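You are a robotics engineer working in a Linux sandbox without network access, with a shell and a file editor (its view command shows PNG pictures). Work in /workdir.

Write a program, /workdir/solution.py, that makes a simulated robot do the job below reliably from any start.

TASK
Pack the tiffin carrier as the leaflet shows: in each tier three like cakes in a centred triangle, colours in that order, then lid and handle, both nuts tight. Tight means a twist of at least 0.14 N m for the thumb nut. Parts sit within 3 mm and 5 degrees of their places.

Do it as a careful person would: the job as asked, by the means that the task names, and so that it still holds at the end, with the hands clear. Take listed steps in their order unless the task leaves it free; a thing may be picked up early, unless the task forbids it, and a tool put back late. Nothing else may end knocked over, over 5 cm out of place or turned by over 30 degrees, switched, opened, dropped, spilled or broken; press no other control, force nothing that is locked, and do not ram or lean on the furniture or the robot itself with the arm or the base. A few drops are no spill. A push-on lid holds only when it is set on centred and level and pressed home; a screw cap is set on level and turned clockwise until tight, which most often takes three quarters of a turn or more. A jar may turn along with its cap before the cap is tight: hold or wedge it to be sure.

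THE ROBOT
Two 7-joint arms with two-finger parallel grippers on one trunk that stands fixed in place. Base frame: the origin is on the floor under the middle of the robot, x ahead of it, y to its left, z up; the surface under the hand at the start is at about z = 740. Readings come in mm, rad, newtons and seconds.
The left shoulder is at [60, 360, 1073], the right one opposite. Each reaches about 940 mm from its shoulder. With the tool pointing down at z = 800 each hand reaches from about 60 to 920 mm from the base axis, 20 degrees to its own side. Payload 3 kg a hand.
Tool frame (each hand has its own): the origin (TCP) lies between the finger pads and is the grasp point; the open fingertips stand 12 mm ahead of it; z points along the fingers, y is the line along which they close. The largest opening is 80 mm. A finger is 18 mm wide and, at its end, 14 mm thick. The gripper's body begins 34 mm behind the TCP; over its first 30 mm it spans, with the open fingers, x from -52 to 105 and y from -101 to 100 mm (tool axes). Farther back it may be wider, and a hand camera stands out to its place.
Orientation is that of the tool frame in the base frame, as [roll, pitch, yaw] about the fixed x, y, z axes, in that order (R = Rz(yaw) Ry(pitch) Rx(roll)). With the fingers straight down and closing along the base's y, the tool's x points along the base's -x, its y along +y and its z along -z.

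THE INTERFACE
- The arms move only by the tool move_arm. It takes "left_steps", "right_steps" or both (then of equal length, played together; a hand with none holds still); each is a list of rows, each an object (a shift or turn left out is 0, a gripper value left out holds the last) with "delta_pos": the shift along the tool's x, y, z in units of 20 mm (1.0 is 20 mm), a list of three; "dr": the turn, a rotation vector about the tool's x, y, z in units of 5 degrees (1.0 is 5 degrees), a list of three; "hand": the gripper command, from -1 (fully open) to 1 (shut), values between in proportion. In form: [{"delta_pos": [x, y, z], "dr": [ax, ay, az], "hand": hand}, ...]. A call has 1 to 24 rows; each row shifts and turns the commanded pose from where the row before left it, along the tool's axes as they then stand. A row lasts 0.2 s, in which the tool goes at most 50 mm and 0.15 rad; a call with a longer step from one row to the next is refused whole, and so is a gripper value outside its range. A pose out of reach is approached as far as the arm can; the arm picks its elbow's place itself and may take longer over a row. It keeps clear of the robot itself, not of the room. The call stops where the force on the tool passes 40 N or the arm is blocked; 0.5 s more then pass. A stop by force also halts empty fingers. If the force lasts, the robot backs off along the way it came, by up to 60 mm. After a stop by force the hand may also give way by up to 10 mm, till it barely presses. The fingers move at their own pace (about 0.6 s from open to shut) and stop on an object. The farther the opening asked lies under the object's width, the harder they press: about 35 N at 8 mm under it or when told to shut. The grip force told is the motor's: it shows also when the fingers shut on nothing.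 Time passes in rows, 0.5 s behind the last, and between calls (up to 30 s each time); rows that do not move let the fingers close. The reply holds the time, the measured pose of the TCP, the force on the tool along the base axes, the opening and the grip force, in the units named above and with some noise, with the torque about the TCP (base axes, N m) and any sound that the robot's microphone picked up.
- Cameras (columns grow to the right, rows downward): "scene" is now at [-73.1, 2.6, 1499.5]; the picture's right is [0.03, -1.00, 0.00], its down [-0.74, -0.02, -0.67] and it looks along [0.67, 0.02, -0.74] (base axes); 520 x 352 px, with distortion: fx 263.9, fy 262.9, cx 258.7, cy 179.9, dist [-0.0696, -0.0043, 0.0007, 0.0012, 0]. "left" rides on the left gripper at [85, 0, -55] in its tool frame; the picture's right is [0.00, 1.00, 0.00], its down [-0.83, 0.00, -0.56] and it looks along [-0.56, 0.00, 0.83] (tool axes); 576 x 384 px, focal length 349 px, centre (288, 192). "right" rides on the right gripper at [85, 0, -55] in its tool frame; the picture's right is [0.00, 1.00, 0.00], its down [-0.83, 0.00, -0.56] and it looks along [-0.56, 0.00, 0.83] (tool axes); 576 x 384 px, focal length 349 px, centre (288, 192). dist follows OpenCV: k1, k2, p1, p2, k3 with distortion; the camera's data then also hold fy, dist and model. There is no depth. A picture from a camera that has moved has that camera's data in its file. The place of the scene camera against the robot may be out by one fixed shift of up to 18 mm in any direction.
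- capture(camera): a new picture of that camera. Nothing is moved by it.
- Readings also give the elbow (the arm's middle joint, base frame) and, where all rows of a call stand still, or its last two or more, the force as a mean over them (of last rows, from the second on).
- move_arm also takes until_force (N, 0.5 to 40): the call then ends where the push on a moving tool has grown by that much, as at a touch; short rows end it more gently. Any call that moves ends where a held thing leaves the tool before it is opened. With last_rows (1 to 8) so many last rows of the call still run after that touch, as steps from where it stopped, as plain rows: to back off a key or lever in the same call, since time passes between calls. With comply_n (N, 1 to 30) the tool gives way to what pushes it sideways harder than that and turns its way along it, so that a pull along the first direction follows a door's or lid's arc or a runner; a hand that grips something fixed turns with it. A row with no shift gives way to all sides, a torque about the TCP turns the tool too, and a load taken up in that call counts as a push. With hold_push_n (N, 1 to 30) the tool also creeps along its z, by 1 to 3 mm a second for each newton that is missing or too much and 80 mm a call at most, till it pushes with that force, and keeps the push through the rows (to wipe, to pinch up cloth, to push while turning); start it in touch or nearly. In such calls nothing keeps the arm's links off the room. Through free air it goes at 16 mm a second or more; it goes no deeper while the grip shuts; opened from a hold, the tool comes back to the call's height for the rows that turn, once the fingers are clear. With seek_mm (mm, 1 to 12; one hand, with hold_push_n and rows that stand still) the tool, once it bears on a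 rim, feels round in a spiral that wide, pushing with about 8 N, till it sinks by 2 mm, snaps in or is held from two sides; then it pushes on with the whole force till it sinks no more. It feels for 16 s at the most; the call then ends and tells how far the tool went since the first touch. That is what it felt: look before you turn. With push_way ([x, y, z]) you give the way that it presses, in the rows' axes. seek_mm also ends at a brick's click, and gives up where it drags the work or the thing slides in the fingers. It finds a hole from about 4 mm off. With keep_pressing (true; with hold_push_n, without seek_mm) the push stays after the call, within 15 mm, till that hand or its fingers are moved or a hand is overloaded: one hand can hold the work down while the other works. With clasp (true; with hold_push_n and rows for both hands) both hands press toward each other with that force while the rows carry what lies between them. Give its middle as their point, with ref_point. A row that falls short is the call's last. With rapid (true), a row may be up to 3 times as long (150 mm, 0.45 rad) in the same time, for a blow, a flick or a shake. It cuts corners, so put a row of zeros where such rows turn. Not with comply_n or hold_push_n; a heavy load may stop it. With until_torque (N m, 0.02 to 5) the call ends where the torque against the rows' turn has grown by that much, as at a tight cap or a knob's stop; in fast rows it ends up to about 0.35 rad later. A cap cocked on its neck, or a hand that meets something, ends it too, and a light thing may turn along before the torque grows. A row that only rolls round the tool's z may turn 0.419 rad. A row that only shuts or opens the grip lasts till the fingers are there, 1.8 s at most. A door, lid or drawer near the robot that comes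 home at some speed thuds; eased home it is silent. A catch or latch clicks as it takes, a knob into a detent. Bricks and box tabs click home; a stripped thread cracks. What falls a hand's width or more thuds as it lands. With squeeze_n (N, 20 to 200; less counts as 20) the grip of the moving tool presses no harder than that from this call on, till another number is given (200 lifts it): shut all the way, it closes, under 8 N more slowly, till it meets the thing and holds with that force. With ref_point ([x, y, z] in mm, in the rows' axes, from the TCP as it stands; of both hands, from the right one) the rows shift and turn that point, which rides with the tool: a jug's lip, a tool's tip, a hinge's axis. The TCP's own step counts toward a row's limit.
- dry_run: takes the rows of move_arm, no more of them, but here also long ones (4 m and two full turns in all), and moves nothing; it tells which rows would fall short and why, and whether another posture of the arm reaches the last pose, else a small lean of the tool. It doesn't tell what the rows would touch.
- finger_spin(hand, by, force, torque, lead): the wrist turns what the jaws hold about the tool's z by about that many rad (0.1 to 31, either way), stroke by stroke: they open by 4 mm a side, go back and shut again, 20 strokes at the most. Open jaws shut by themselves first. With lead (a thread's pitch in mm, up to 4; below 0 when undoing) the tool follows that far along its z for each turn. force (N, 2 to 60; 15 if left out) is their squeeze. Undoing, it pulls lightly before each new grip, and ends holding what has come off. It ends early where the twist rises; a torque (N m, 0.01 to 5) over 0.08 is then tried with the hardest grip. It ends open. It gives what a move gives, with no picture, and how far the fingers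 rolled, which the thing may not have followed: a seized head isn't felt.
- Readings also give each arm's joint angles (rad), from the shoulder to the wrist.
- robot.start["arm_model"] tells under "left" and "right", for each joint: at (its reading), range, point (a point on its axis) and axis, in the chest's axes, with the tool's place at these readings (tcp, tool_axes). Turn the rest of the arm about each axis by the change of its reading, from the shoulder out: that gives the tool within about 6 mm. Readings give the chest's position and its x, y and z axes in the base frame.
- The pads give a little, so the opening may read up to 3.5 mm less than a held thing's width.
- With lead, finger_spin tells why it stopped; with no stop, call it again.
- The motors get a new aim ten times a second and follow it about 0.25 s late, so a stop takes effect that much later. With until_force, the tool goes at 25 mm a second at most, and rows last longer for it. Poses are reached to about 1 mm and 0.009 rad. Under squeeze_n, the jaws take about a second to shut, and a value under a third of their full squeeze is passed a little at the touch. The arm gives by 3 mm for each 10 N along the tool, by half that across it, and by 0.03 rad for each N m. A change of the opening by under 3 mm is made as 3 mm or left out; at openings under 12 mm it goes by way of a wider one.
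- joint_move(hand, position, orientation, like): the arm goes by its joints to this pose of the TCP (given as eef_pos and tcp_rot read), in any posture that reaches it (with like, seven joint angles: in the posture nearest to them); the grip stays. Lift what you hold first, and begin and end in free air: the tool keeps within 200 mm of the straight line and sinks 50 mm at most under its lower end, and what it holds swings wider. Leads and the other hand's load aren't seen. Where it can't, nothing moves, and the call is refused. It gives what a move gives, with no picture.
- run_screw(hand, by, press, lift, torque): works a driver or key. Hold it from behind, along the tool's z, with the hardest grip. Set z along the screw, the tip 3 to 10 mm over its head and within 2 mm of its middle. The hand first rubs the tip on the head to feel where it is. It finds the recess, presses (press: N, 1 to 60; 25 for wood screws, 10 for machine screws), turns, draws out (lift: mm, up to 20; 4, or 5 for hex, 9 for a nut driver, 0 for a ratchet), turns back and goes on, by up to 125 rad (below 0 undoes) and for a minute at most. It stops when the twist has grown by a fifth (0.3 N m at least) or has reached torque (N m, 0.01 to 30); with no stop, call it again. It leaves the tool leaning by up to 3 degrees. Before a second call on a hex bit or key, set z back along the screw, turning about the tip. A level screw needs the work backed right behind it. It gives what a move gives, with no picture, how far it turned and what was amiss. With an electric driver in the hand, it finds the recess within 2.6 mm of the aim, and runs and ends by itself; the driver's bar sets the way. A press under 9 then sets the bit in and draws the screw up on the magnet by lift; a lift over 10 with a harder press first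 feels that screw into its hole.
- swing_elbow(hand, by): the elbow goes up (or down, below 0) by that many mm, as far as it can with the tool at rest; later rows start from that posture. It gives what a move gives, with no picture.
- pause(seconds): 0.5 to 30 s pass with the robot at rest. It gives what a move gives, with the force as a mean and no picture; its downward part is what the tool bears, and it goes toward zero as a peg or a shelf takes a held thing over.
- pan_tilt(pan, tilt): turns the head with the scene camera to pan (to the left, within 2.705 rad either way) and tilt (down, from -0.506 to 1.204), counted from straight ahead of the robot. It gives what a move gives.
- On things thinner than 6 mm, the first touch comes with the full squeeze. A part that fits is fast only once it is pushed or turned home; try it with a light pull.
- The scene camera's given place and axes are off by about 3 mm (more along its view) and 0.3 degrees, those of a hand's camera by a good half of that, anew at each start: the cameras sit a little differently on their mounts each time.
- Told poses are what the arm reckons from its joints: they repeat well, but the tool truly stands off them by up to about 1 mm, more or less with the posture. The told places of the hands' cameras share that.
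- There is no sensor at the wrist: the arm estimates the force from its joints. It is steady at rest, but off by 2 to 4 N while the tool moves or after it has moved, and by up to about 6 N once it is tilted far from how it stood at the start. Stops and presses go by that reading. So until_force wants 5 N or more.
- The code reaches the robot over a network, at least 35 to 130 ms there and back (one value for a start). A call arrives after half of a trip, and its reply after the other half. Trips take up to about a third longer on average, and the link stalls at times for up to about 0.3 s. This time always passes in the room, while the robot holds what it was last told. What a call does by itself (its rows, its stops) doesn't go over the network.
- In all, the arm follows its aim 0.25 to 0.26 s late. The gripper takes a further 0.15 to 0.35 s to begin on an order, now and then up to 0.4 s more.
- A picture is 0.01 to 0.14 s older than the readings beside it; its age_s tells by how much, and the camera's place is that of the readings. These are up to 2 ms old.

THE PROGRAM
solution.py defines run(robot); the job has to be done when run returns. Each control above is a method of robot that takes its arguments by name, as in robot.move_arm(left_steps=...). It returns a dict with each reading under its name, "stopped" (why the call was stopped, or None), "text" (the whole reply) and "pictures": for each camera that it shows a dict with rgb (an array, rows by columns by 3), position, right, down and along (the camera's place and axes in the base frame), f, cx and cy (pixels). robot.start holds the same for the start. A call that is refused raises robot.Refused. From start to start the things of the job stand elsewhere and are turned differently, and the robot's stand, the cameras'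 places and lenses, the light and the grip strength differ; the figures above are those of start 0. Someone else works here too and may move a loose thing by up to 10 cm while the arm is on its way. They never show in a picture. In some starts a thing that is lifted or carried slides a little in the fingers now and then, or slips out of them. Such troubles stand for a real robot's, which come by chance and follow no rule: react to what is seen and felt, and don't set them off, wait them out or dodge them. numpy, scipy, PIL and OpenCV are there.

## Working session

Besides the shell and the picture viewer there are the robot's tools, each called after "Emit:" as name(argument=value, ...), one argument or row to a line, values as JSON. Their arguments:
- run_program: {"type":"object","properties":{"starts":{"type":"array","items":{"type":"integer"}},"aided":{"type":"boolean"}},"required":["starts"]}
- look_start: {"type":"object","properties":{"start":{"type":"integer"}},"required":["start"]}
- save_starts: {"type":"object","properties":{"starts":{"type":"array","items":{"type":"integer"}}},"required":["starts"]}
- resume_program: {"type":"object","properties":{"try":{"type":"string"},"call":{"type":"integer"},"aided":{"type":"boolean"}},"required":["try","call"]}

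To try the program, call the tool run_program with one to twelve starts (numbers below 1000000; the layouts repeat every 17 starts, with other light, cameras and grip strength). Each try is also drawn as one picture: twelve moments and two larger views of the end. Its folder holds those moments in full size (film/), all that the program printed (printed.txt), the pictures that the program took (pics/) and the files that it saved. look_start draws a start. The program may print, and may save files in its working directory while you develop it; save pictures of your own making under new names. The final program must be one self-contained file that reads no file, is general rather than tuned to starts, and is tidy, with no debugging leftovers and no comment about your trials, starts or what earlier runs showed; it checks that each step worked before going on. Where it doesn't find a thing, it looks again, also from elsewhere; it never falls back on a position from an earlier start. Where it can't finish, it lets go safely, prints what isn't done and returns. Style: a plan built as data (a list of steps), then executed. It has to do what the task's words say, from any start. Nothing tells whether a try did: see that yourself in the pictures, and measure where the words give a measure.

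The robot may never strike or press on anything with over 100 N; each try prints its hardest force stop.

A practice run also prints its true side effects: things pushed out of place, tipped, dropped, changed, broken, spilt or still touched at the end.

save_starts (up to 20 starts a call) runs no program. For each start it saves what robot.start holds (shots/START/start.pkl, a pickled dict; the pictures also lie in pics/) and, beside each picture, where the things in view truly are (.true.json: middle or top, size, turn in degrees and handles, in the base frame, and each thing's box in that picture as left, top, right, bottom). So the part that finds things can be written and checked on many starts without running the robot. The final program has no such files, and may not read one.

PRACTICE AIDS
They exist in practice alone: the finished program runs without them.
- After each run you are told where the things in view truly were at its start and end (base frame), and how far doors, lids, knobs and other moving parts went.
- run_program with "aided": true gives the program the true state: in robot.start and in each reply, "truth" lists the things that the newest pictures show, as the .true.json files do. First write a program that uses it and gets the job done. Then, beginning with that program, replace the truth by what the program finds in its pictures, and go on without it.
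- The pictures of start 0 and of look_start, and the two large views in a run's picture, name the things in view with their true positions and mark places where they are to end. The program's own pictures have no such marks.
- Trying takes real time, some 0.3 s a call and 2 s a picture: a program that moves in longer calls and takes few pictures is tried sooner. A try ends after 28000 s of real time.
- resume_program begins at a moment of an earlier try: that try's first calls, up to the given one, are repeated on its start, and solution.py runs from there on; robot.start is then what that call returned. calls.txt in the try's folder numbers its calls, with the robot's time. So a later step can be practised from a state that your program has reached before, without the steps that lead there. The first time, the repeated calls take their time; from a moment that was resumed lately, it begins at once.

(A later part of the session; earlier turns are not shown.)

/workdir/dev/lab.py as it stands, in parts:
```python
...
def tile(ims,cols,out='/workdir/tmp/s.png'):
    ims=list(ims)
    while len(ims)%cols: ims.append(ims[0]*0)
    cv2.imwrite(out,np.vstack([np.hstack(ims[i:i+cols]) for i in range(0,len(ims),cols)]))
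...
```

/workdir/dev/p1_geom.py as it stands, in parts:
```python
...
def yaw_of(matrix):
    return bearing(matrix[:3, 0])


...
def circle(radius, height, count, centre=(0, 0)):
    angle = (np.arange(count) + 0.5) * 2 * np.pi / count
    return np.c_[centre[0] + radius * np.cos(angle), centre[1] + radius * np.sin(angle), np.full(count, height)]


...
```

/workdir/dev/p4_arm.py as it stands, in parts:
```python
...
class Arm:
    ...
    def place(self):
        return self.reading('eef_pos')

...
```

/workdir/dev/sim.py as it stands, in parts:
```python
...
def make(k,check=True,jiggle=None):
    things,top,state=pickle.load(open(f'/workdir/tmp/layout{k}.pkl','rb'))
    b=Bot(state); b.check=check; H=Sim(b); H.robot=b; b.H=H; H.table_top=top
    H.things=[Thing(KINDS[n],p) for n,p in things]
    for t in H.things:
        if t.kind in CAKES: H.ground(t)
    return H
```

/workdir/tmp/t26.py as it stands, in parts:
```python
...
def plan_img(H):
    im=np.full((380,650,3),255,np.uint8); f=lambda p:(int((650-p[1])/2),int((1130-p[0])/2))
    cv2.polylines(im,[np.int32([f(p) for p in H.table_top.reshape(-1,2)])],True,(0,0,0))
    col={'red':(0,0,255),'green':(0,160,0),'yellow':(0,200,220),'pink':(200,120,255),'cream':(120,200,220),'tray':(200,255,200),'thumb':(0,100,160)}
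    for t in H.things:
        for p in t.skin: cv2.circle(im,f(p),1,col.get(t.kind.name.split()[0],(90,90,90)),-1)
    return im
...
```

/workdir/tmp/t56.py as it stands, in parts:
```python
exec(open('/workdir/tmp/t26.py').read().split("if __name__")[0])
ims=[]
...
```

```bash
cd /workdir && cat dev/p7_pack.py dev/p8_plan.py dev/rec.py dev/full.py
```

```text
# ---------------------------------------------------------------- packing

# How far a thing may be off in a fit: a part of the carrier, one just set down, one in the hand.
NUDGED, JUST_SET, CAKE_SET = (1.5, 0.4, 0.1, 0.5), (3, 2, 1, 2), (3, 0.02, 0.1, 1)
IN_HAND, CAKE_IN_HAND = (2, 2, 1.5, 3), (0.02, 3, 0.1, 1)
THREADING_TRIES = [(0, 0, 0), (0, 0, 0), (1.3, 0, 0), (-1.3, 0, 0), (0, 1.3, 0), (0, -1.3, 0)]
STROKE, TIGHT, TIGHT_ENOUGH = 114.0, 0.2, 0.16


def levelled(matrix):
    return pose(place_of(matrix), yaw_of(matrix))


class Packer(Hands):
    """Builds the carrier up, one part at a time."""

    def find_parts(self):
        for shift in ((0, 0, 0), (-40, 60, -30), (30, -70, 10)):
            self.survey(vec(*shift))
            if self.packed:
                self.find_carrier()
            if not self.missing():
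                return
        raise Trouble('not found: ' + ', '.join(self.missing()))

    def ready_frame(self):
        self.make_room()
        frame = self.one(FRAME)
        for arm in self.arms:
            if not arm.mount.any():
                self.calibrate(arm)
        if toward(yaw_of(frame.pose) + 90)[0] < 0:
            frame.pose = frame.pose @ pose(yaw=180)
        self.packed = [frame]

    def find_carrier(self):
        """Finds the carrier anew, and any cake that has fallen into its top tier."""
        top = self.carrier()[-1]
        arm = self.nearest_arm(top.place)
        views = [self.look_at(arm, top.place + 30 * UP, 300, aside * arm.sign, -25) for aside in (10, -80)]
        chart = Chart(views, top.place - 200, top.place + 200)
        found = next(self.recognise(top.kind, chart, self.others(*self.packed), top.place[2]), None)
        if found:
            self.follow(top, found.pose)
        for kind in CAKES if top.kind in TIERS else ():
            for cake in self.recognise(kind, chart, self.things, top.place[2] + TIER_FLOOR):
                if kind.name in self.missing() and level_distance(cake.place, top.place) < 50:
                    self.things.append(cake)
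                    self.packed.append(cake)
        self.inspect(arm)

    def recover(self):
        """Frees both hands and takes stock afresh; an empty frame may have to be drawn near again."""
        self.restlessness = 3.0
        self.withdraw()
        unfilled = len(self.packed) == 1
        if unfilled:
            self.packed = []
        self.find_parts()
        if unfilled:
            self.ready_frame()

    def carrier(self):
        """The parts by which the carrier's place is told: the frame, and the topmost big part on it."""
        parts = [thing for thing in self.packed if thing.kind in (*TIERS, LID, HANDLE)]
        return [self.one(FRAME)] + sorted(parts, key=lambda part: part.place[2])[-1:]

    def follow(self, part, where, but=()):
        """Shifts and turns the packed things over the table so that this part comes to `where`."""
        turn = wrap(yaw_of(where) - yaw_of(part.pose), 180) if part.kind.period else 0
        change = pose(place_of(where) * (1, 1, 0), turn) @ pose(-part.place * (1, 1, 0))
        for thing in self.packed:
            if thing not in but:
                thing.pose = change @ thing.pose

    def fit_carrier(self, views, fresh=()):
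        """Measures the carrier anew, together with fresh parts that have just been set on it."""
        parts = [part for part in self.carrier() if part not in fresh]
        frame, top, trial = parts[0], parts[-1], Thing(parts[-1].kind, parts[-1].pose)
        search(trial, views[:1], self.others(top), side=7)
        if norm(trial.place - top.place) > 1.2:
            self.follow(top, trial.pose)
        if top.kind is HANDLE and len(views) > 1:
            fit({top: JUST_SET}, views, self.others(top), view_spread=0.2)
            self.follow(frame, top.pose, but=self.others(frame))
            search(frame, views, self.others(frame), side=1.5, yaw=1)
        for thing in fresh:
            if thing.kind in CAKES:
                self.ground(thing)
            search(thing, views[:1], self.others(thing), side=6)
        freedom = {**dict.fromkeys(parts, NUDGED), **{thing: CAKE_SET if thing.kind in CAKES else JUST_SET for thing in fresh}}
        before = Thing(top.kind, top.pose)
        fit(freedom, views, self.others(*freedom), view_spread=0.2)
        self.follow(before, top.pose, but=freedom)
        LOG('carrier', self.arms[0], *freedom)  # DEV
        if not top.confirmed:
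            raise Trouble('the carrier is not where it was')

    def inspect(self, arm, fresh=()):
        top = self.carrier()[-1].place * (1, 1, 0.5) + (TABLE + ROD_TOP) / 2 * UP
        self.fit_carrier([self.look_at(arm, top, 230, aside * arm.sign, -22) for aside in (10, -80)], fresh)

    def sight_load(self, arm):
        """Measures how the load sits in the fingers; returns the view and how far the load had tipped."""
        self.check_grip(arm)
        view, load = arm.look(), arm.load
        kept, slid = Thing(load.kind, load.pose), Thing(load.kind, load.pose)
        search_in_hand(slid, view, GRIPS[load.kind].play)
        for trial in (kept, slid):
            fit({trial: CAKE_IN_HAND if load.kind in CAKES else IN_HAND}, [view])
        best = slid if slid.seen > 1.15 * kept.seen else kept
        LOG('sight', arm, load, kept, slid)  # DEV
        if not best.confirmed:
            raise Trouble(f'the {load.kind.name} cannot be made out in the hand')
        tipped = math.degrees(norm(twist_between(load.pose, best.pose)[3:]))
        load.pose = best.pose
        arm.take_up(load)
        return view, tipped

    def thread(self, arm, over_seat):
        """Gets the load's holes over the tips of the rods, taking aim anew and a little aside after each miss."""
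        load = arm.load
        meeting = ROD_TOP - (EAR_UNDER if load.kind in TIERS else 0)

        def sunk():
            return arm.place[2] < over_seat(meeting - 2)[2, 3]

        for aside in THREADING_TRIES:
            aside = carried(pose(yaw=heading_of(arm.pose)), aside)
            arm.settle(shifted(over_seat(meeting + 7), aside), within=0.45)
            LOG('aligned', arm, twist_between(arm.pose, over_seat(meeting + 7)) * [1, 1, 1, 57, 57, 57])  # DEV
            caught = arm.press(shifted(over_seat(meeting - 7), aside), 6 if load.kind is NUT else 8, stride=2)
            level = self.sight_load(arm)[1] < 2.5
            LOG('engaged', arm, caught, load)  # DEV
            if level and load.kind is not NUT and not caught:
                return
            if level and load.kind is NUT and caught:
                if not sunk():
                    # A turn under a light push lets the nut find the thread, which then holds it.
                    turned = arm.pose @ pose(yaw=math.copysign(40, arm.wrist_turn(arm.pose)))
                    arm.play(arm.rows(turned, stride=16) + [{}], hold_push_n=6)
                    LOG('twisted', arm, load)  # DEV
                if sunk():
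                    return
            arm.move(over_seat(meeting + 18), stride=8)
            self.fit_carrier([self.sight_load(arm)[0]])
        raise Trouble(f'the {load.kind.name} does not go onto the rods')

    def put(self, arm, base, seat):
        """Brings the load over its seat, aligns it by sight and lowers it there."""
        load, frame = arm.load, self.one(FRAME)

        def over_seat(height):
            goal = levelled(base.pose) @ seat
            return raised(goal, frame.place[2] + height - goal[2, 3]) @ inverse(arm.hold)

        self.travel(arm, over_seat(ROD_TOP + 18))
        self.fit_carrier([self.sight_load(arm)[0]])
        if load.kind.period or load.kind is NUT:
            self.thread(arm, over_seat)
        else:
            arm.settle(over_seat(ROD_TOP + 4), within=0.8)
            arm.move(over_seat(base.place[2] - frame.place[2] + TIER_RIM + 12), stride=15)
            self.fit_carrier([self.sight_load(arm)[0]])
        if load.kind is not NUT:
            self.lower(arm, levelled(base.pose) @ seat)
        LOG('seated', arm, carried(inverse(base.pose), load.place))  # DEV
        self.let_go(arm)
        load.pose = levelled(base.pose) @ pose(place_of(seat))
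        self.packed.append(load)

    def bring(self, things, base, seats):
        """Takes the handiest of these things to the handiest of these seats; returns the arm that did it."""
        kind = things[0].kind

        def way_from(where, thing, seat):
            return self.transfer(thing, where, [levelled(base.pose) @ pose(seat)], GRIPS[kind].fine)

        def direct_way(thing, seat):
            return None if self.on_tray_edge(thing) else way_from(thing.pose, thing, seat)

        thing, seat = min(itertools.product(things, seats), key=lambda pair: getattr(direct_way(*pair), 'cost', np.inf))
        for _ in range(4):
            way = direct_way(thing, seat)
            if way and (kind.period or kind is NUT):
                self.inspect(way.arm)
            way = way and self.take(thing, lambda: direct_way(thing, seat))
            if way:
                self.packed = [other for other in self.packed if other is not thing]
                self.lift(way.arm)
                self.put(way.arm, base, pose(seat, yaw_of(way.goal) - yaw_of(base.pose)))
                return way.arm
            if thing in self.packed:
                break
            LOG('staging', self.arms[0], thing)  # DEV
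            self.clear_way(thing)
            if not direct_way(thing, seat):
                self.set_aside(thing, suits=lambda spot: way_from(spot, thing, seat))
        raise Trouble(f'no arm can pack the {kind.name}')

    def fill(self, kind, base_kind, seats):
        """Brings things of a kind to their seats on the base until each seat is seen to be filled."""
        base, tries = self.one(base_kind), Counter()

        def sits(thing, seat):
            miss = carried(inverse(levelled(base.pose)), thing.place) - seat
            tolerance = 1.8 if kind in CAKES and not tries[thing] else 2.5
            return thing.confirmed and norm(miss[:2]) < tolerance and abs(miss[2]) < 2.5 and tilt_of(thing.pose) < 3

        placed = self.packed_of(kind)
        if placed:
            self.inspect(self.nearest_arm(base.place), placed)
        for _ in range(len(seats) + 5):
            strays = [thing for thing in placed if not any(sits(thing, seat) for seat in seats)]
            empty = [seat for seat in seats if not any(sits(thing, seat) for thing in placed)]
            LOG('fill', self.arms[0], kind.name, [np.round(carried(inverse(levelled(base.pose)), t.place), 1).tolist() for t in placed], len(strays))  # DEV
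            if not empty:
                return
            if strays:
                empty = [min(empty, key=lambda seat: norm(carried(base.pose, seat) - strays[0].place))]
                tries[strays[0]] += 1
            arm = self.bring(strays[:1] or self.loose(kind), base, empty)
            placed = self.packed_of(kind)
            self.inspect(arm, placed)
        raise Trouble(f'a {kind.name} does not stay in its place')

    def sight_nut(self, arm, nut, tool):
        """Measures a nut, and the carrier that may have turned along with it; returns its height over the handle."""
        views, handle, known = [], self.one(HANDLE), nut.place
        for turn in (STROKE, 0):
            self.travel(arm, raised(tool @ pose(yaw=turn), 45))
            views.append(arm.look())
        search(nut, views, side=7)
        turned = Thing(HANDLE, shifted(handle.pose, nut.place - known))
        search(turned, views, [nut], yaw=30, pivot=nut.place)
        search(turned, views, [nut], side=2, yaw=1)
        fit({nut: (3, 5, 1, 1), turned: JUST_SET}, views, view_spread=0.2)
        LOG('nut', arm, nut, turned)  # DEV
        if not nut.confirmed:
            self.packed.remove(nut)
        if not (nut.confirmed and turned.confirmed):
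            raise Trouble('the thumb nut is not seen on its rod')
        self.follow(handle, turned.pose, but=[nut])
        return nut.place[2] - turned.place[2] - BAR_TOP

    def screw_down(self, arm, nut, grasp, turns):
        """Turns a nut stroke by stroke until it stalls twice running; after so many turns it must be down."""
        start, turned, stalls = nut.pose, 0.0, 0
        while stalls < 2:
            if turned > turns + 2:
                raise Trouble('the thumb nut does not grow tight')
            arm.move(grasp())
            reply = arm.call('finger_spin', hand=arm.side, by=math.radians(STROKE), lead=THREAD_PITCH,
                             torque=TIGHT if turned < turns + 0.5 else TIGHT_ENOUGH)
            LOG('stroke', arm, reply['fingers rolled'], reply['stopped'])  # DEV
            if reply['stopped'] and 'twist' not in reply['stopped']:
                raise Trouble(f'the thumb nut cannot be turned: {reply["stopped"]}')
            stalls = stalls + 1 if reply['stopped'] else 0
            turned += reply['fingers rolled'] / math.tau
            nut.pose = raised(start, -THREAD_PITCH * min(turned, turns - 1))

    def fasten(self, x):
        """Sets a nut on the rod at x and turns it tight, in strokes that keep the fingers off the handle."""
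        frame = self.one(FRAME)

        def nut_on_rod():
            rod = carried(frame.pose, (x, 0, 0))
            return next((nut for nut in self.packed_of(NUT) if level_distance(nut.place, rod) < 20), None)

        def stroke_start(heading):
            return tool_pose(nut.place + NUT_GRIP * UP, heading + STROKE / 2)

        if not nut_on_rod():
            self.bring(self.loose(NUT), frame, [vec(x, 0, NUT_START)])
        nut = nut_on_rod()
        arm, heading = max(itertools.product(self.arms, (yaw_of(frame.pose), yaw_of(frame.pose) + 180)),
                           key=lambda way: min(way[0].ease(stroke_start(way[1] - turn)) for turn in (0, STROKE / 2, STROKE)))
        grasp = functools.partial(stroke_start, heading)
        self.make_way_for(arm)
        arm.set_gap(GRIPS[NUT].opened)
        height = self.sight_nut(arm, nut, grasp())
        arm.settle(raised(grasp(), 15), within=0.8)
        if arm.press(grasp(), 8):
            raise Trouble('the fingers met something above the thumb nut')
        arm.settle(grasp())
        self.screw_down(arm, nut, grasp, height / THREAD_PITCH)
        arm.move(raised(arm.pose, 45), stride=12)
        if self.sight_nut(arm, nut, grasp()) > 2.5:
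            raise Trouble('the thumb nut is not down on the handle')


# ---------------------------------------------------------------- the plan

Step = namedtuple('Step', 'name action arguments', defaults=[()])
TRIANGLE = [26 * toward(angle) + TIER_FLOOR * UP for angle in (90, 210, 330)]
TRIES = 5

PLAN = [
    Step('find the parts', Packer.find_parts),
    Step('stand the frame within reach', Packer.ready_frame),
    Step('green tier onto the rods', Packer.fill, (GREEN_TIER, FRAME, [DISH_FLOOR * UP])),
    Step('three red cakes', Packer.fill, (ANG_KU, GREEN_TIER, TRIANGLE)),
    Step('pink tier onto the rods', Packer.fill, (PINK_TIER, FRAME, [(DISH_FLOOR + TIER_PITCH) * UP])),
    Step('three green cakes', Packer.fill, (PANDAN, PINK_TIER, TRIANGLE)),
    Step('cream tier onto the rods', Packer.fill, (CREAM_TIER, FRAME, [(DISH_FLOOR + 2 * TIER_PITCH) * UP])),
    Step('three yellow cakes', Packer.fill, (APAM, CREAM_TIER, TRIANGLE)),
    Step('lid', Packer.fill, (LID, CREAM_TIER, [TIER_PITCH * UP])),
    Step('handle', Packer.fill, (HANDLE, FRAME, [HANDLE_SEAT * UP])),
    Step('first thumb nut', Packer.fasten, (HOLES[0],)),
    Step('second thumb nut', Packer.fasten, (HOLES[1],)),
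]
LAST_STEP = Step('hands clear', Packer.withdraw)


def carry_out(packer, step):
    """Does a step, taking stock afresh after each setback; returns whether it got done."""
    TAG[0] = step.name  # DEV
    for setbacks in range(TRIES):
        try:
            if setbacks:
                packer.recover()
            step.action(packer, *step.arguments)
            return True
        except Trouble as trouble:
            print(f'{step.name}: {trouble}')
            note('TROUBLE', packer.arms[0].readings['time'], trouble)  # DEV
    return False


def run(robot):
    packer = Packer(robot)
    ROOM.append(packer)  # DEV
    undone = list(itertools.dropwhile(functools.partial(carry_out, packer), PLAN))
    if not carry_out(packer, LAST_STEP):
        undone.append(LAST_STEP)
    print('Not done: ' + ', '.join(step.name for step in undone) if undone else 'The carrier is packed.')


# ---- dev recording
import pickle
np.set_printoptions(suppress=True, precision=2, linewidth=170)
SHOTS = []
TAG = ['']
ROOM = []
def _look(self):
    r = self.robot.capture(camera=self.side)
    r['state'] = {k: v for k, v in self.readings.items() if k.startswith(('left_', 'right_', 'time'))}
    r['mount'], r['balance'] = self.mount.copy(), self.balance
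    r['things'] = [(t.kind.name, t.pose.copy(), t in ROOM[0].packed, t is self.load) for t in ROOM[0].things] if ROOM else []
    SHOTS.append((TAG[0], self.side, r))
    return View(r['pictures'][self.side], self.pose, self.gap, self.mount, self.balance)
Arm.look = _look
def save(): pickle.dump(SHOTS, open('shots.pkl', 'wb'))
def say(arm, tag=''):
    p = arm.pose
    print(arm.side[0], tag, place_of(p), 'h %.2f tilt %.2f' % (heading_of(p), tilt_of(p)), 'F', arm.reading('contact_force'), 'M', arm.reading('moment'), 'gap', arm.gap, 'grip', arm.reading('grip_force'), 't', arm.readings['time'], str(arm.readings['stopped'] or '')[:150])
def truth(robot, name=''):
    return [t for t in robot.capture(camera='scene')['truth'] if name in t['name']]
def show_truth(robot, name=''):
    for t in truth(robot, name): print('   ', {k: v for k, v in t.items() if k not in ('box', 'size')})
NOTES = []
def note(*a): NOTES.append(' '.join(map(str, a)))
def _fmt(x, arm):
    if isinstance(x, Thing):
        h = inverse(arm.pose) @ x.pose
        return '%s %s yaw %.1f %s tilt %.1f sup %.2f/%d' % (x.kind.name, x.place, yaw_of(x.pose), 'in hand %s' % place_of(h) if norm(place_of(h)) < 120 else '', tilt_of(x.pose), x.support, x.seen)
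    return '%.2f' % x if isinstance(x, float) else str(x)
def LOG(tag, arm, *items):
    note('[%d]' % (len(SHOTS) - 1), '%.0fs' % arm.readings['time'], arm.side[0], tag, 'gap %.1f grip %.1f Fz %.1f' % (arm.gap, arm.reading('grip_force'), arm.reading('contact_force')[2]), '\n        '.join(_fmt(x, arm) for x in items))
CALLS = []
_call = Arm.call
def _logged(self, control, **a):
    r = _call(self, control, **a)
    rows = a.get(self.side + '_steps', [])
    CALLS.append('[%d] %.1f %s %s n%d %s %s -> %s h %.1f t %.1f F %s M %s gap %.1f grip %.1f %s' % (len(SHOTS) - 1, r['time'], self.side[0], control, len(rows), [round(40 - 40 * x['hand'], 1) for x in rows if 'hand' in x] or '', {k: v for k, v in a.items() if 'steps' not in k} or '', self.place, heading_of(self.pose), tilt_of(self.pose), self.reading('contact_force'), self.reading('moment'), self.gap, self.reading('grip_force'), (r['stopped'] or '')[:110] + ''.join(' <%s: %s>' % (k, str(v)[:150]) for k, v in r.items() if not k.startswith(('left_', 'right_', 'time', 'chest', 'head', 'stopped', 'text', 'pictures', 'truth')))))
    return r
Arm.call = _logged
def save():
    pickle.dump(SHOTS, open('shots.pkl', 'wb')); open('notes.txt', 'w').write('\n'.join(NOTES) + '\n'); open('log.txt', 'w').write('\n'.join(CALLS) + '\n')
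_run = run
def run(robot):
    try: _run(robot)
    finally: save()
```

```bash
cd /workdir && cat dev/sim.py tmp/t25.py tmp/t26.py tmp/simall.sh tmp/ed.py dev/lab.py tmp/v.py
```

```text
exec(open('/workdir/dev/lab.py').read())
import time
class Bot:
    class Refused(Exception): pass
    def __init__(s,state):
        s.start={'chest position':[0,0,1073],'pictures':{c:{'rgb':np.zeros((8,8,3),np.uint8)} for c in ('left','right')},**state}
        s.r=dict(s.start); s.r['time']=0; s.H=None; s.worst=(99,''); s.events=[]
        for c,y in (('left',520),('right',-520)): s.set(c,tool_pose((450,y,1110))); s.r[c+'_finger_gap']=80; s.r[c+'_grip_force']=0
        s.start=dict(s.r)
    def set(s,c,p): s.r[c+'_eef_pos']=place_of(p); s.r[c+'_tcp_rot']=Rotation.from_matrix(p[:3,:3]).as_euler('xyz')
    def pause(s,seconds): s.r['time']+=seconds+.5; return dict(s.r,stopped=None)
    def move_arm(s,**a):
        c='left' if 'left_steps' in a else 'right'; arm=s.H.arms[c=='right']; p=arm.pose; rows=a[c+'_steps']; assert len(rows)<=24
        cloud=s.H.cloud(arm.load,s.H.target) if s.check else None
        for r in rows:
            if 'hand' in r:
                g=40-40*r['hand']; t=s.H.target
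                if t and norm(t.place-arm.place)<80 and g<sum(GRIPS[t.kind].held)/2+.1: s.r[c+'_finger_gap']=sum(GRIPS[t.kind].held)/2; s.r[c+'_grip_force']=2
                else: s.r[c+'_finger_gap']=g; s.r[c+'_grip_force']=0
                s.r['time']+=.5
            if 'dr' in r:
                d=np.array(r['delta_pos'])*20; w=np.radians(np.array(r['dr'])*5); assert norm(d)<50 and norm(w)<.15,(d,w)
                p=p@nudged(np.eye(4),np.r_[d,w])
                if arm.ease(p)<-4: s.set(c,p); return dict(s.r,stopped='out of reach %.0f at %s turn %.0f'%(arm.ease(p),place_of(p),arm.wrist_turn(p)))
                if s.check:
                    k=s.H.clearance(arm,p,s.r[c+'_finger_gap'],cloud,10)
                    if k<s.worst[0]: s.worst=(round(k,1),s.H.doing,place_of(p))
            s.r['time']+=.3 if 'until_force' in a else .2
        s.r['time']+=.6; s.set(c,p); return dict(s.r,stopped=None)
Arm.look=lambda self:None
Arm.press=lambda self,target,force,stride=3:(self.move(target if target[2,3]>self.place[2]-15.5 and False else target,stride),False)[1]
class Sim(Packer):
    target=None; doing=''
    def locate(s,arm,thing):
        s.target=None; s.look_at(arm,thing.place+10*UP,190+1.2*thing.kind.radius,30*arm.sign,-26); s.target=thing; s.doing=thing.kind.name
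    def hover(s,way,thing,view): s.travel(way.arm,raised(way.tool,50)); way.arm.set_gap(way.gap); return True
    def fit_carrier(s,views,fresh=()):
        for t in fresh: t.support,t.seen=1,100
    def sight_load(s,arm): return None,0
    def thread(s,arm,over_seat): arm.move(over_seat(176 if arm.load.kind is NUT else 170 if arm.load.kind is HANDLE else 140),8)
    def sight_nut(s,arm,nut,tool):
        s.target=nut; s.doing='spin'
        for turn in (STROKE,0): s.travel(arm,raised(tool@pose(yaw=turn),45))
        return 1
    def screw_down(s,arm,nut,grasp,turns): arm.set_gap(36); arm.move(grasp()@pose(yaw=STROKE)); arm.move(grasp())
    def lower(s,arm,goal): arm.move(goal@inverse(arm.hold),8)
    def calibrate(s,arm):
        for aside,lean in ((80,-12),(0,15),(0,-25),(-90,-12),(-175,-12)): s.look_at(arm,s.one(FRAME).place+60*UP,270,aside*arm.sign,lean)
        arm.mount=arm.mount+1e-6
    def drag_frame(s,d):
        p=s.one(FRAME).place; t=time.time(); super().drag_frame(d); d.move.any() and s.robot.events.append('DRAG%s'%d.move[:2])
    def set_aside(s,thing,*a,**k):
        p=thing.place; super().set_aside(thing,*a,**k); s.robot.events.append('%s%s>%s'%(thing.kind.name,p[:2].astype(int),thing.place[:2].astype(int)))
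def make(k,check=True,jiggle=None):
    things,top,state=pickle.load(open(f'/workdir/tmp/layout{k}.pkl','rb'))
    b=Bot(state); b.check=check; H=Sim(b); H.robot=b; b.H=H; H.table_top=top
    H.things=[Thing(KINDS[n],p) for n,p in things]
    for t in H.things:
        if t.kind in CAKES: H.ground(t)
    return H
exec(open('/workdir/dev/sim.py').read())
for k in eval(sys.argv[1]):
    H=make(k,len(sys.argv)>2); t0=time.time(); msg='ok'
    try:
        for step in PLAN[1:]: step.action(H,*step.arguments)
    except Trouble as e: msg='FAIL %s %s'%(e,H.target.place if H.target else '')
    print(k,msg,'%.0fs cpu %.0fs'%(H.robot.r['time'],time.time()-t0),H.robot.worst,' '.join(H.robot.events),flush=True)
    if msg!='ok': pickle.dump([(t.kind.name,t.pose,t in H.packed) for t in H.things],open(f'/workdir/tmp/fail{k}.pkl','wb'))
exec(open('/workdir/dev/sim.py').read())
def failed(k):
    H=make(k); H.things=[]
    for n,p,pk in pickle.load(open(f'/workdir/tmp/fail{k}.pkl','rb')):
        H.things.append(Thing(KINDS[n],p)); 
        if pk: H.packed.append(H.things[-1])
    return H
def plan_img(H):
    im=np.full((380,650,3),255,np.uint8); f=lambda p:(int((650-p[1])/2),int((1130-p[0])/2))
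    cv2.polylines(im,[np.int32([f(p) for p in H.table_top.reshape(-1,2)])],True,(0,0,0))
    col={'red':(0,0,255),'green':(0,160,0),'yellow':(0,200,220),'pink':(200,120,255),'cream':(120,200,220),'tray':(200,255,200),'thumb':(0,100,160)}
    for t in H.things:
        for p in t.skin: cv2.circle(im,f(p),1,col.get(t.kind.name.split()[0],(90,90,90)),-1)
    return im
if __name__=='__main__':
  ims=[]
  for k,name,xy in eval(sys.argv[1]):
    H=failed(k); t=min(H.loose(KINDS[name]),key=lambda t:norm(t.place[:2]-xy)); g=GRIPS[t.kind]; cloud=H.cloud(t); ims.append(plan_img(H))
    print(k,name,'yaw %.0f'%yaw_of(t.pose),'frame',H.one(FRAME).place,'leaflet',H.one(LEAFLET).place,'spots',[len(list(H.free_spots(t,a))) for a in ([H.nearest_arm(t.place)],H.arms)], 'picks',len(list(H.picks(t,t.pose,g.fine+g.rough))))
    for arm in H.arms:
        R=[]
        for gi,grasp in enumerate(g.fine+g.rough):
            for turn in range(0,360,t.kind.period or 10):
                tool=t.pose@pose(yaw=turn)@grasp; e=min(arm.ease(tool),arm.ease(raised(tool,60)))
                if e>-15:
                    w=min(H.others(t),key=lambda o:H.clearance(arm,tool,g.opened,o.skin,12))
                    R.append((min(e-5,H.clearance(arm,tool,g.opened,cloud,12)),gi,round(wrap(heading_of(tool))),round(tilt_of(tool)),round(e),round(arm.forearm_clearance(tool,cloud),1) ,w.kind.name))
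        print('   ',arm.side,str([(round(r[0],1),*r[1:]) for r in sorted(R)[::-1][:4]]).replace('np.float64',''))
  tile(ims,2)
export OMP_NUM_THREADS=1 OPENBLAS_NUM_THREADS=1; (timeout 3000 python3 tmp/t25.py "range(0,17,2)" $1 > tmp/a.txt 2>&1 &  timeout 3000 python3 tmp/t25.py "range(1,17,2)" $1 > tmp/b.txt 2>&1; wait); cat tmp/a.txt tmp/b.txt | sed 's/np.float64//g; s/  */ /g' | cut -c1-330
def sub(f,a,b):
    f='/workdir/dev/'+f; s=open(f).read(); assert s.count(a)==1,(f,a[:60],s.count(a)); open(f,'w').write(s.replace(a,b))
def between(f,a,z,b):
    f='/workdir/dev/'+f; s=open(f).read(); assert s.count(a)==1,(f,a[:60],s.count(a)); i=s.index(a); j=s.index(z,i+1) if z else len(s); open(f,'w').write(s[:i]+b+s[j:])
import sys,pickle,glob,os
sys.path.insert(0,'/workdir/dev')
for f in sorted(glob.glob('/workdir/dev/p[0-9]_*.py')): exec(compile(open(f).read(),f,'exec'))
np.set_printoptions(suppress=True,precision=2,linewidth=170)
def load(run):
    f=sorted(glob.glob(f'/workdir/runs/{run}*/shots.pkl'),key=len)[0]; sh=pickle.load(open(f,'rb')); k=int(f.split('_start')[1].split('/')[0].split('_')[0])
    if any('balance' not in s[2] for s in sh if s[1]!='scene'):
        st=pickle.load(open(f'/workdir/shots/{k}/start.pkl','rb'))['pictures']; B={c:colour_balance(st[c]) for c in ('left','right')}
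        for s in sh: s[2].setdefault('balance',B.get(s[1]))
    return sh
NOM=np.eye(4); _a=math.atan2(85,125); NOM[:3]=np.c_[[0,1,0],[-math.cos(_a),0,-math.sin(_a)],[-math.sin(_a),0,math.cos(_a)],[85,0,-55]]
def view(s,mount=None):
    tag,c,r=s; mount=r.get('mount',np.zeros(6)) if mount is None else mount; p=r['pictures'][c]
    told=np.eye(4); told[:3]=np.c_[p['right'],p['down'],p['along'],p['position']]
    gap=r['state'][c+'_finger_gap'] if 'state' in r else 80
    return View(p,told@inverse(NOM),gap,mount,r['balance'])
def draw(v,bodies,screens=(),zoom=2,fitted=True,crop=None):
    im=np.clip(v.rgb[...,::-1],0,255).astype(np.uint8); im=cv2.resize(im,None,fx=zoom,fy=zoom,interpolation=cv2.INTER_CUBIC)
    cam=v.camera
    if fitted and hasattr(v,'fitted'): v.camera=v.fitted
    sol=list(bodies)+list(screens); allp=[]
    for b in bodies:
        P,T,W=v.edges_of(b,sol)
        if not len(P): continue
        X=carried(b.pose,P); t,n,tr=v.find_edges(X,T@b.pose[:3,:3].T,W,1.5); uv=v.project(X); allp.append(uv)
        ok=(np.abs(((t-uv)*n).sum(1))<1)&(tr>.3)
        for u,o in zip(uv,ok): cv2.circle(im,tuple(((u+.5)*zoom*16-8).astype(int)),10,(255,0,0) if o else (0,0,255),-1,cv2.LINE_AA,4)
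    v.camera=cam
    if crop and allp:
        a=np.vstack(allp); c=(a.min(0)+a.max(0))/2*zoom; h=(a.max(0)-a.min(0)).max()/2*zoom+12*zoom
        M=np.array([[1,0,h-c[0]],[0,1,h-c[1]]])*(crop/2/h); im=cv2.warpAffine(im,M,(crop,crop),flags=cv2.INTER_LINEAR)
    return np.ascontiguousarray(im[::-1,::-1])
def tile(ims,cols,out='/workdir/tmp/s.png'):
    ims=list(ims)
    while len(ims)%cols: ims.append(ims[0]*0)
    cv2.imwrite(out,np.vstack([np.hstack(ims[i:i+cols]) for i in range(0,len(ims),cols)]))
def desc(b): return '%s yaw %.2f tilt %.2f sup %.2f n %d'%(place_of(b.pose),yaw_of(b.pose),tilt_of(b.pose),b.support,b.seen)
def groups(items):
    """items: (body, views). Per edge group: least-squares outward and upward offset in mm."""
    G={}
    for b,views in items:
        for v in views:
            cam=v.camera; v.camera=v.fitted
            for k,e in enumerate(b.kind.edges(carried(inverse(b.pose),v.eye))):
                if not len(e.points): continue
                X=carried(b.pose,e.points); s=v.shows(X,[b])
                if s.sum()<2: continue
                X=X[s]; T=e.tangents[s]@b.pose[:3,:3].T; t,n,tr=v.find_edges(X,T,np.tile(e.tint,(len(X),1)),2.5); uv=v.project(X)
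                out=np.cross(T,UP); vert=norm(out)<.3
                out[vert]=np.cross(T,v.eye-X)[vert]; out=unit(out)
                G.setdefault(k,[]).append(np.c_[((v.project(X+out)-uv)*n).sum(1),((v.project(X+UP)-uv)*n).sum(1),((t-uv)*n).sum(1),tr])
            v.camera=cam
    for k,g in G.items():
        g=np.vstack(g); x=np.zeros(2)
        for c in (2,1,.7,.5,.5,.5):
            w=g[:,3]/(1+((g[:,2]-g[:,:2]@x)/c)**2)**2
            x=np.linalg.solve(g[:,:2].T@(g[:,:2]*w[:,None])+np.eye(2)*.05,g[:,:2].T@(w*g[:,2]))
        r=g[:,2]-g[:,:2]@x; ok=(np.abs(r)<1)&(g[:,3]>.3)
        print(' group',k,'n',len(g),'out %.2f up %.2f'%tuple(x),'inl %.2f rms %.2f'%(ok.mean(),np.sqrt((r[ok]**2).mean()) if ok.any() else 0))
def survey_shots(k): return load(f'{"009" if k<9 else "010"}_start{k}')
def true_things(shots):
    out=[]
    for s in shots:
        for t in s[2].get('truth',[]):
            if not any(u['name']==t['name'] and norm(np.subtract(u['centre'],t['centre']))<12 for u in out): out.append(t)
    return out
KEY={'frame':'frame','green tier':'tier','pink tier':'tier','cream tier':'tier','lid':'lid','handle':'handle','thumb nut':'nut','red cake':'ang','green cake':'pandan','yellow cake':'apam'}
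def match(thing,T):
    c=[t for t in T if KEY.get(thing.kind.name,'#') in t['name']]
    if not c: return None
    t=min(c,key=lambda t:norm(vec(*t['centre'][:2])-thing.place[:2]))
    return np.r_[thing.place[:2]-t['centre'][:2],thing.place[2]-(t['centre'][2]-t['size'][2]/2),wrap(yaw_of(thing.pose)-t['yaw'],180) if thing.kind.period else 0]
KINDS={k.name:k for k in STOCK}
class FakeRobot:
    def __init__(s,state):
        s.start={'chest position':[0,0,1073],'pictures':{c:{'rgb':np.zeros((8,8,3),np.uint8)} for c in ('left','right')},**state}
def room_at(shot,cls=None):
    r=shot[2]; H=(cls or Packer)(FakeRobot(r['state']))
    for n,p,packed,held in r['things']:
        t=Thing(KINDS[n],p); H.things.append(t)
        if packed: H.packed.append(t)
        if held: H.held=t
    H.table_top=np.float32([[390,-620],[1090,-620],[1090,680],[390,680]]).reshape(-1,1,2)
    return H
def LOG(*a): pass
exec(open('/workdir/dev/lab.py').read())
sh=load(sys.argv[1]); ims=[]
for i in eval(sys.argv[2]):
    H=room_at(sh[i]); v=view(sh[i]); things=[t for t in H.things if t.kind.edges] if len(sys.argv)>5 else []
    im=draw(v,things,zoom=float(sys.argv[4])); cv2.putText(im,str(i),(5,25),0,.8,(0,255,255),2); ims.append(im)
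tile(ims,int(sys.argv[3]))
```

```bash
cd /workdir && cat > tmp/t60.py <<'E'
exec(open('/workdir/tmp/t26.py').read().split("if __name__")[0])
ims=[]
for k in range(17):
    H=make(k); im=plan_img(H); cv2.putText(im,str(k),(5,25),0,.8,(0,0,0),2)
    f=lambda p:(int((650-p[1])/2),int((1130-p[0])/2))
    for a in H.arms: cv2.circle(im,f(a.shoulder),370,(255,150,0),1)
    ims.append(cv2.resize(im,None,fx=.7,fy=.7,interpolation=cv2.INTER_AREA))
    fr=H.one(FRAME); print(k,fr.place[:2].round(),round(yaw_of(fr.pose)),'tray',H.one(TRAY).place[:2],'leaflet',H.one(LEAFLET).place[:2],'table',H.table_top.reshape(-1,2).min(0),H.table_top.reshape(-1,2).max(0))
tile(ims,4)
E
python3 tmp/t60.py
```

```text
0 [644. 103.] 88 tray [ 524. -184.] leaflet [840.  14.] table [ 396. -544.] [1082.  746.]
1 [668.  50.] 103 tray [ 524. -232.] leaflet [860.  60.] table [ 392. -590.] [1082.  698.]
2 [677.  -9.] 90 tray [ 574. -282.] leaflet [918. -32.] table [ 444. -640.] [1130.  642.]
3 [761.  91.] 92 tray [ 624. -186.] leaflet [954. 160.] table [ 492. -548.] [1184.  744.]
4 [676.  -6.] 90 tray [ 574. -284.] leaflet [914. -22.] table [ 442. -642.] [1128.  644.]
5 [652. 119.] 0 tray [ 524. -186.] leaflet [832. 104.] table [ 394. -546.] [1084.  744.]
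6 [699.  46.] -15 tray [ 620. -294.] leaflet [912.  60.] table [ 446. -596.] [1138.  694.]
7 [709.  16.] -5 tray [ 524. -234.] leaflet [870.  46.] table [ 396. -594.] [1088.  696.]
8 [650. -11.] 88 tray [ 574. -284.] leaflet [920.   4.] table [ 444. -640.] [1134.  646.]
9 [675. 143.] 93 tray [ 574. -136.] leaflet [920. 152.] table [ 442. -498.] [1134.  790.]
10 [692.   0.] 90 tray [ 560. -286.] leaflet [894. 118.] table [ 444. -644.] [1130.  644.]
11 [641. -58.] 89 tray [ 526. -334.] leaflet [872. -52.] table [ 398. -692.] [1086.  592.]
12 [753.  35.] 18 tray [ 626. -236.] leaflet [942.  12.] table [ 494. -596.] [1186.  698.]
13 [752. 130.] 1 tray [ 576. -186.] leaflet [906. 104.] table [ 446. -544.] [1132.  742.]
14 [723.  43.] 89 tray [ 526. -234.] leaflet [864.  70.] table [ 396. -594.] [1086.  696.]
15 [741.   1.] 90 tray [ 634. -280.] leaflet [968.  66.] table [ 494. -642.] [1180.  644.]
16 [605.  39.] 93 tray [ 476. -234.] leaflet [818.  28.] table [ 342. -594.] [1036.  696.]
```

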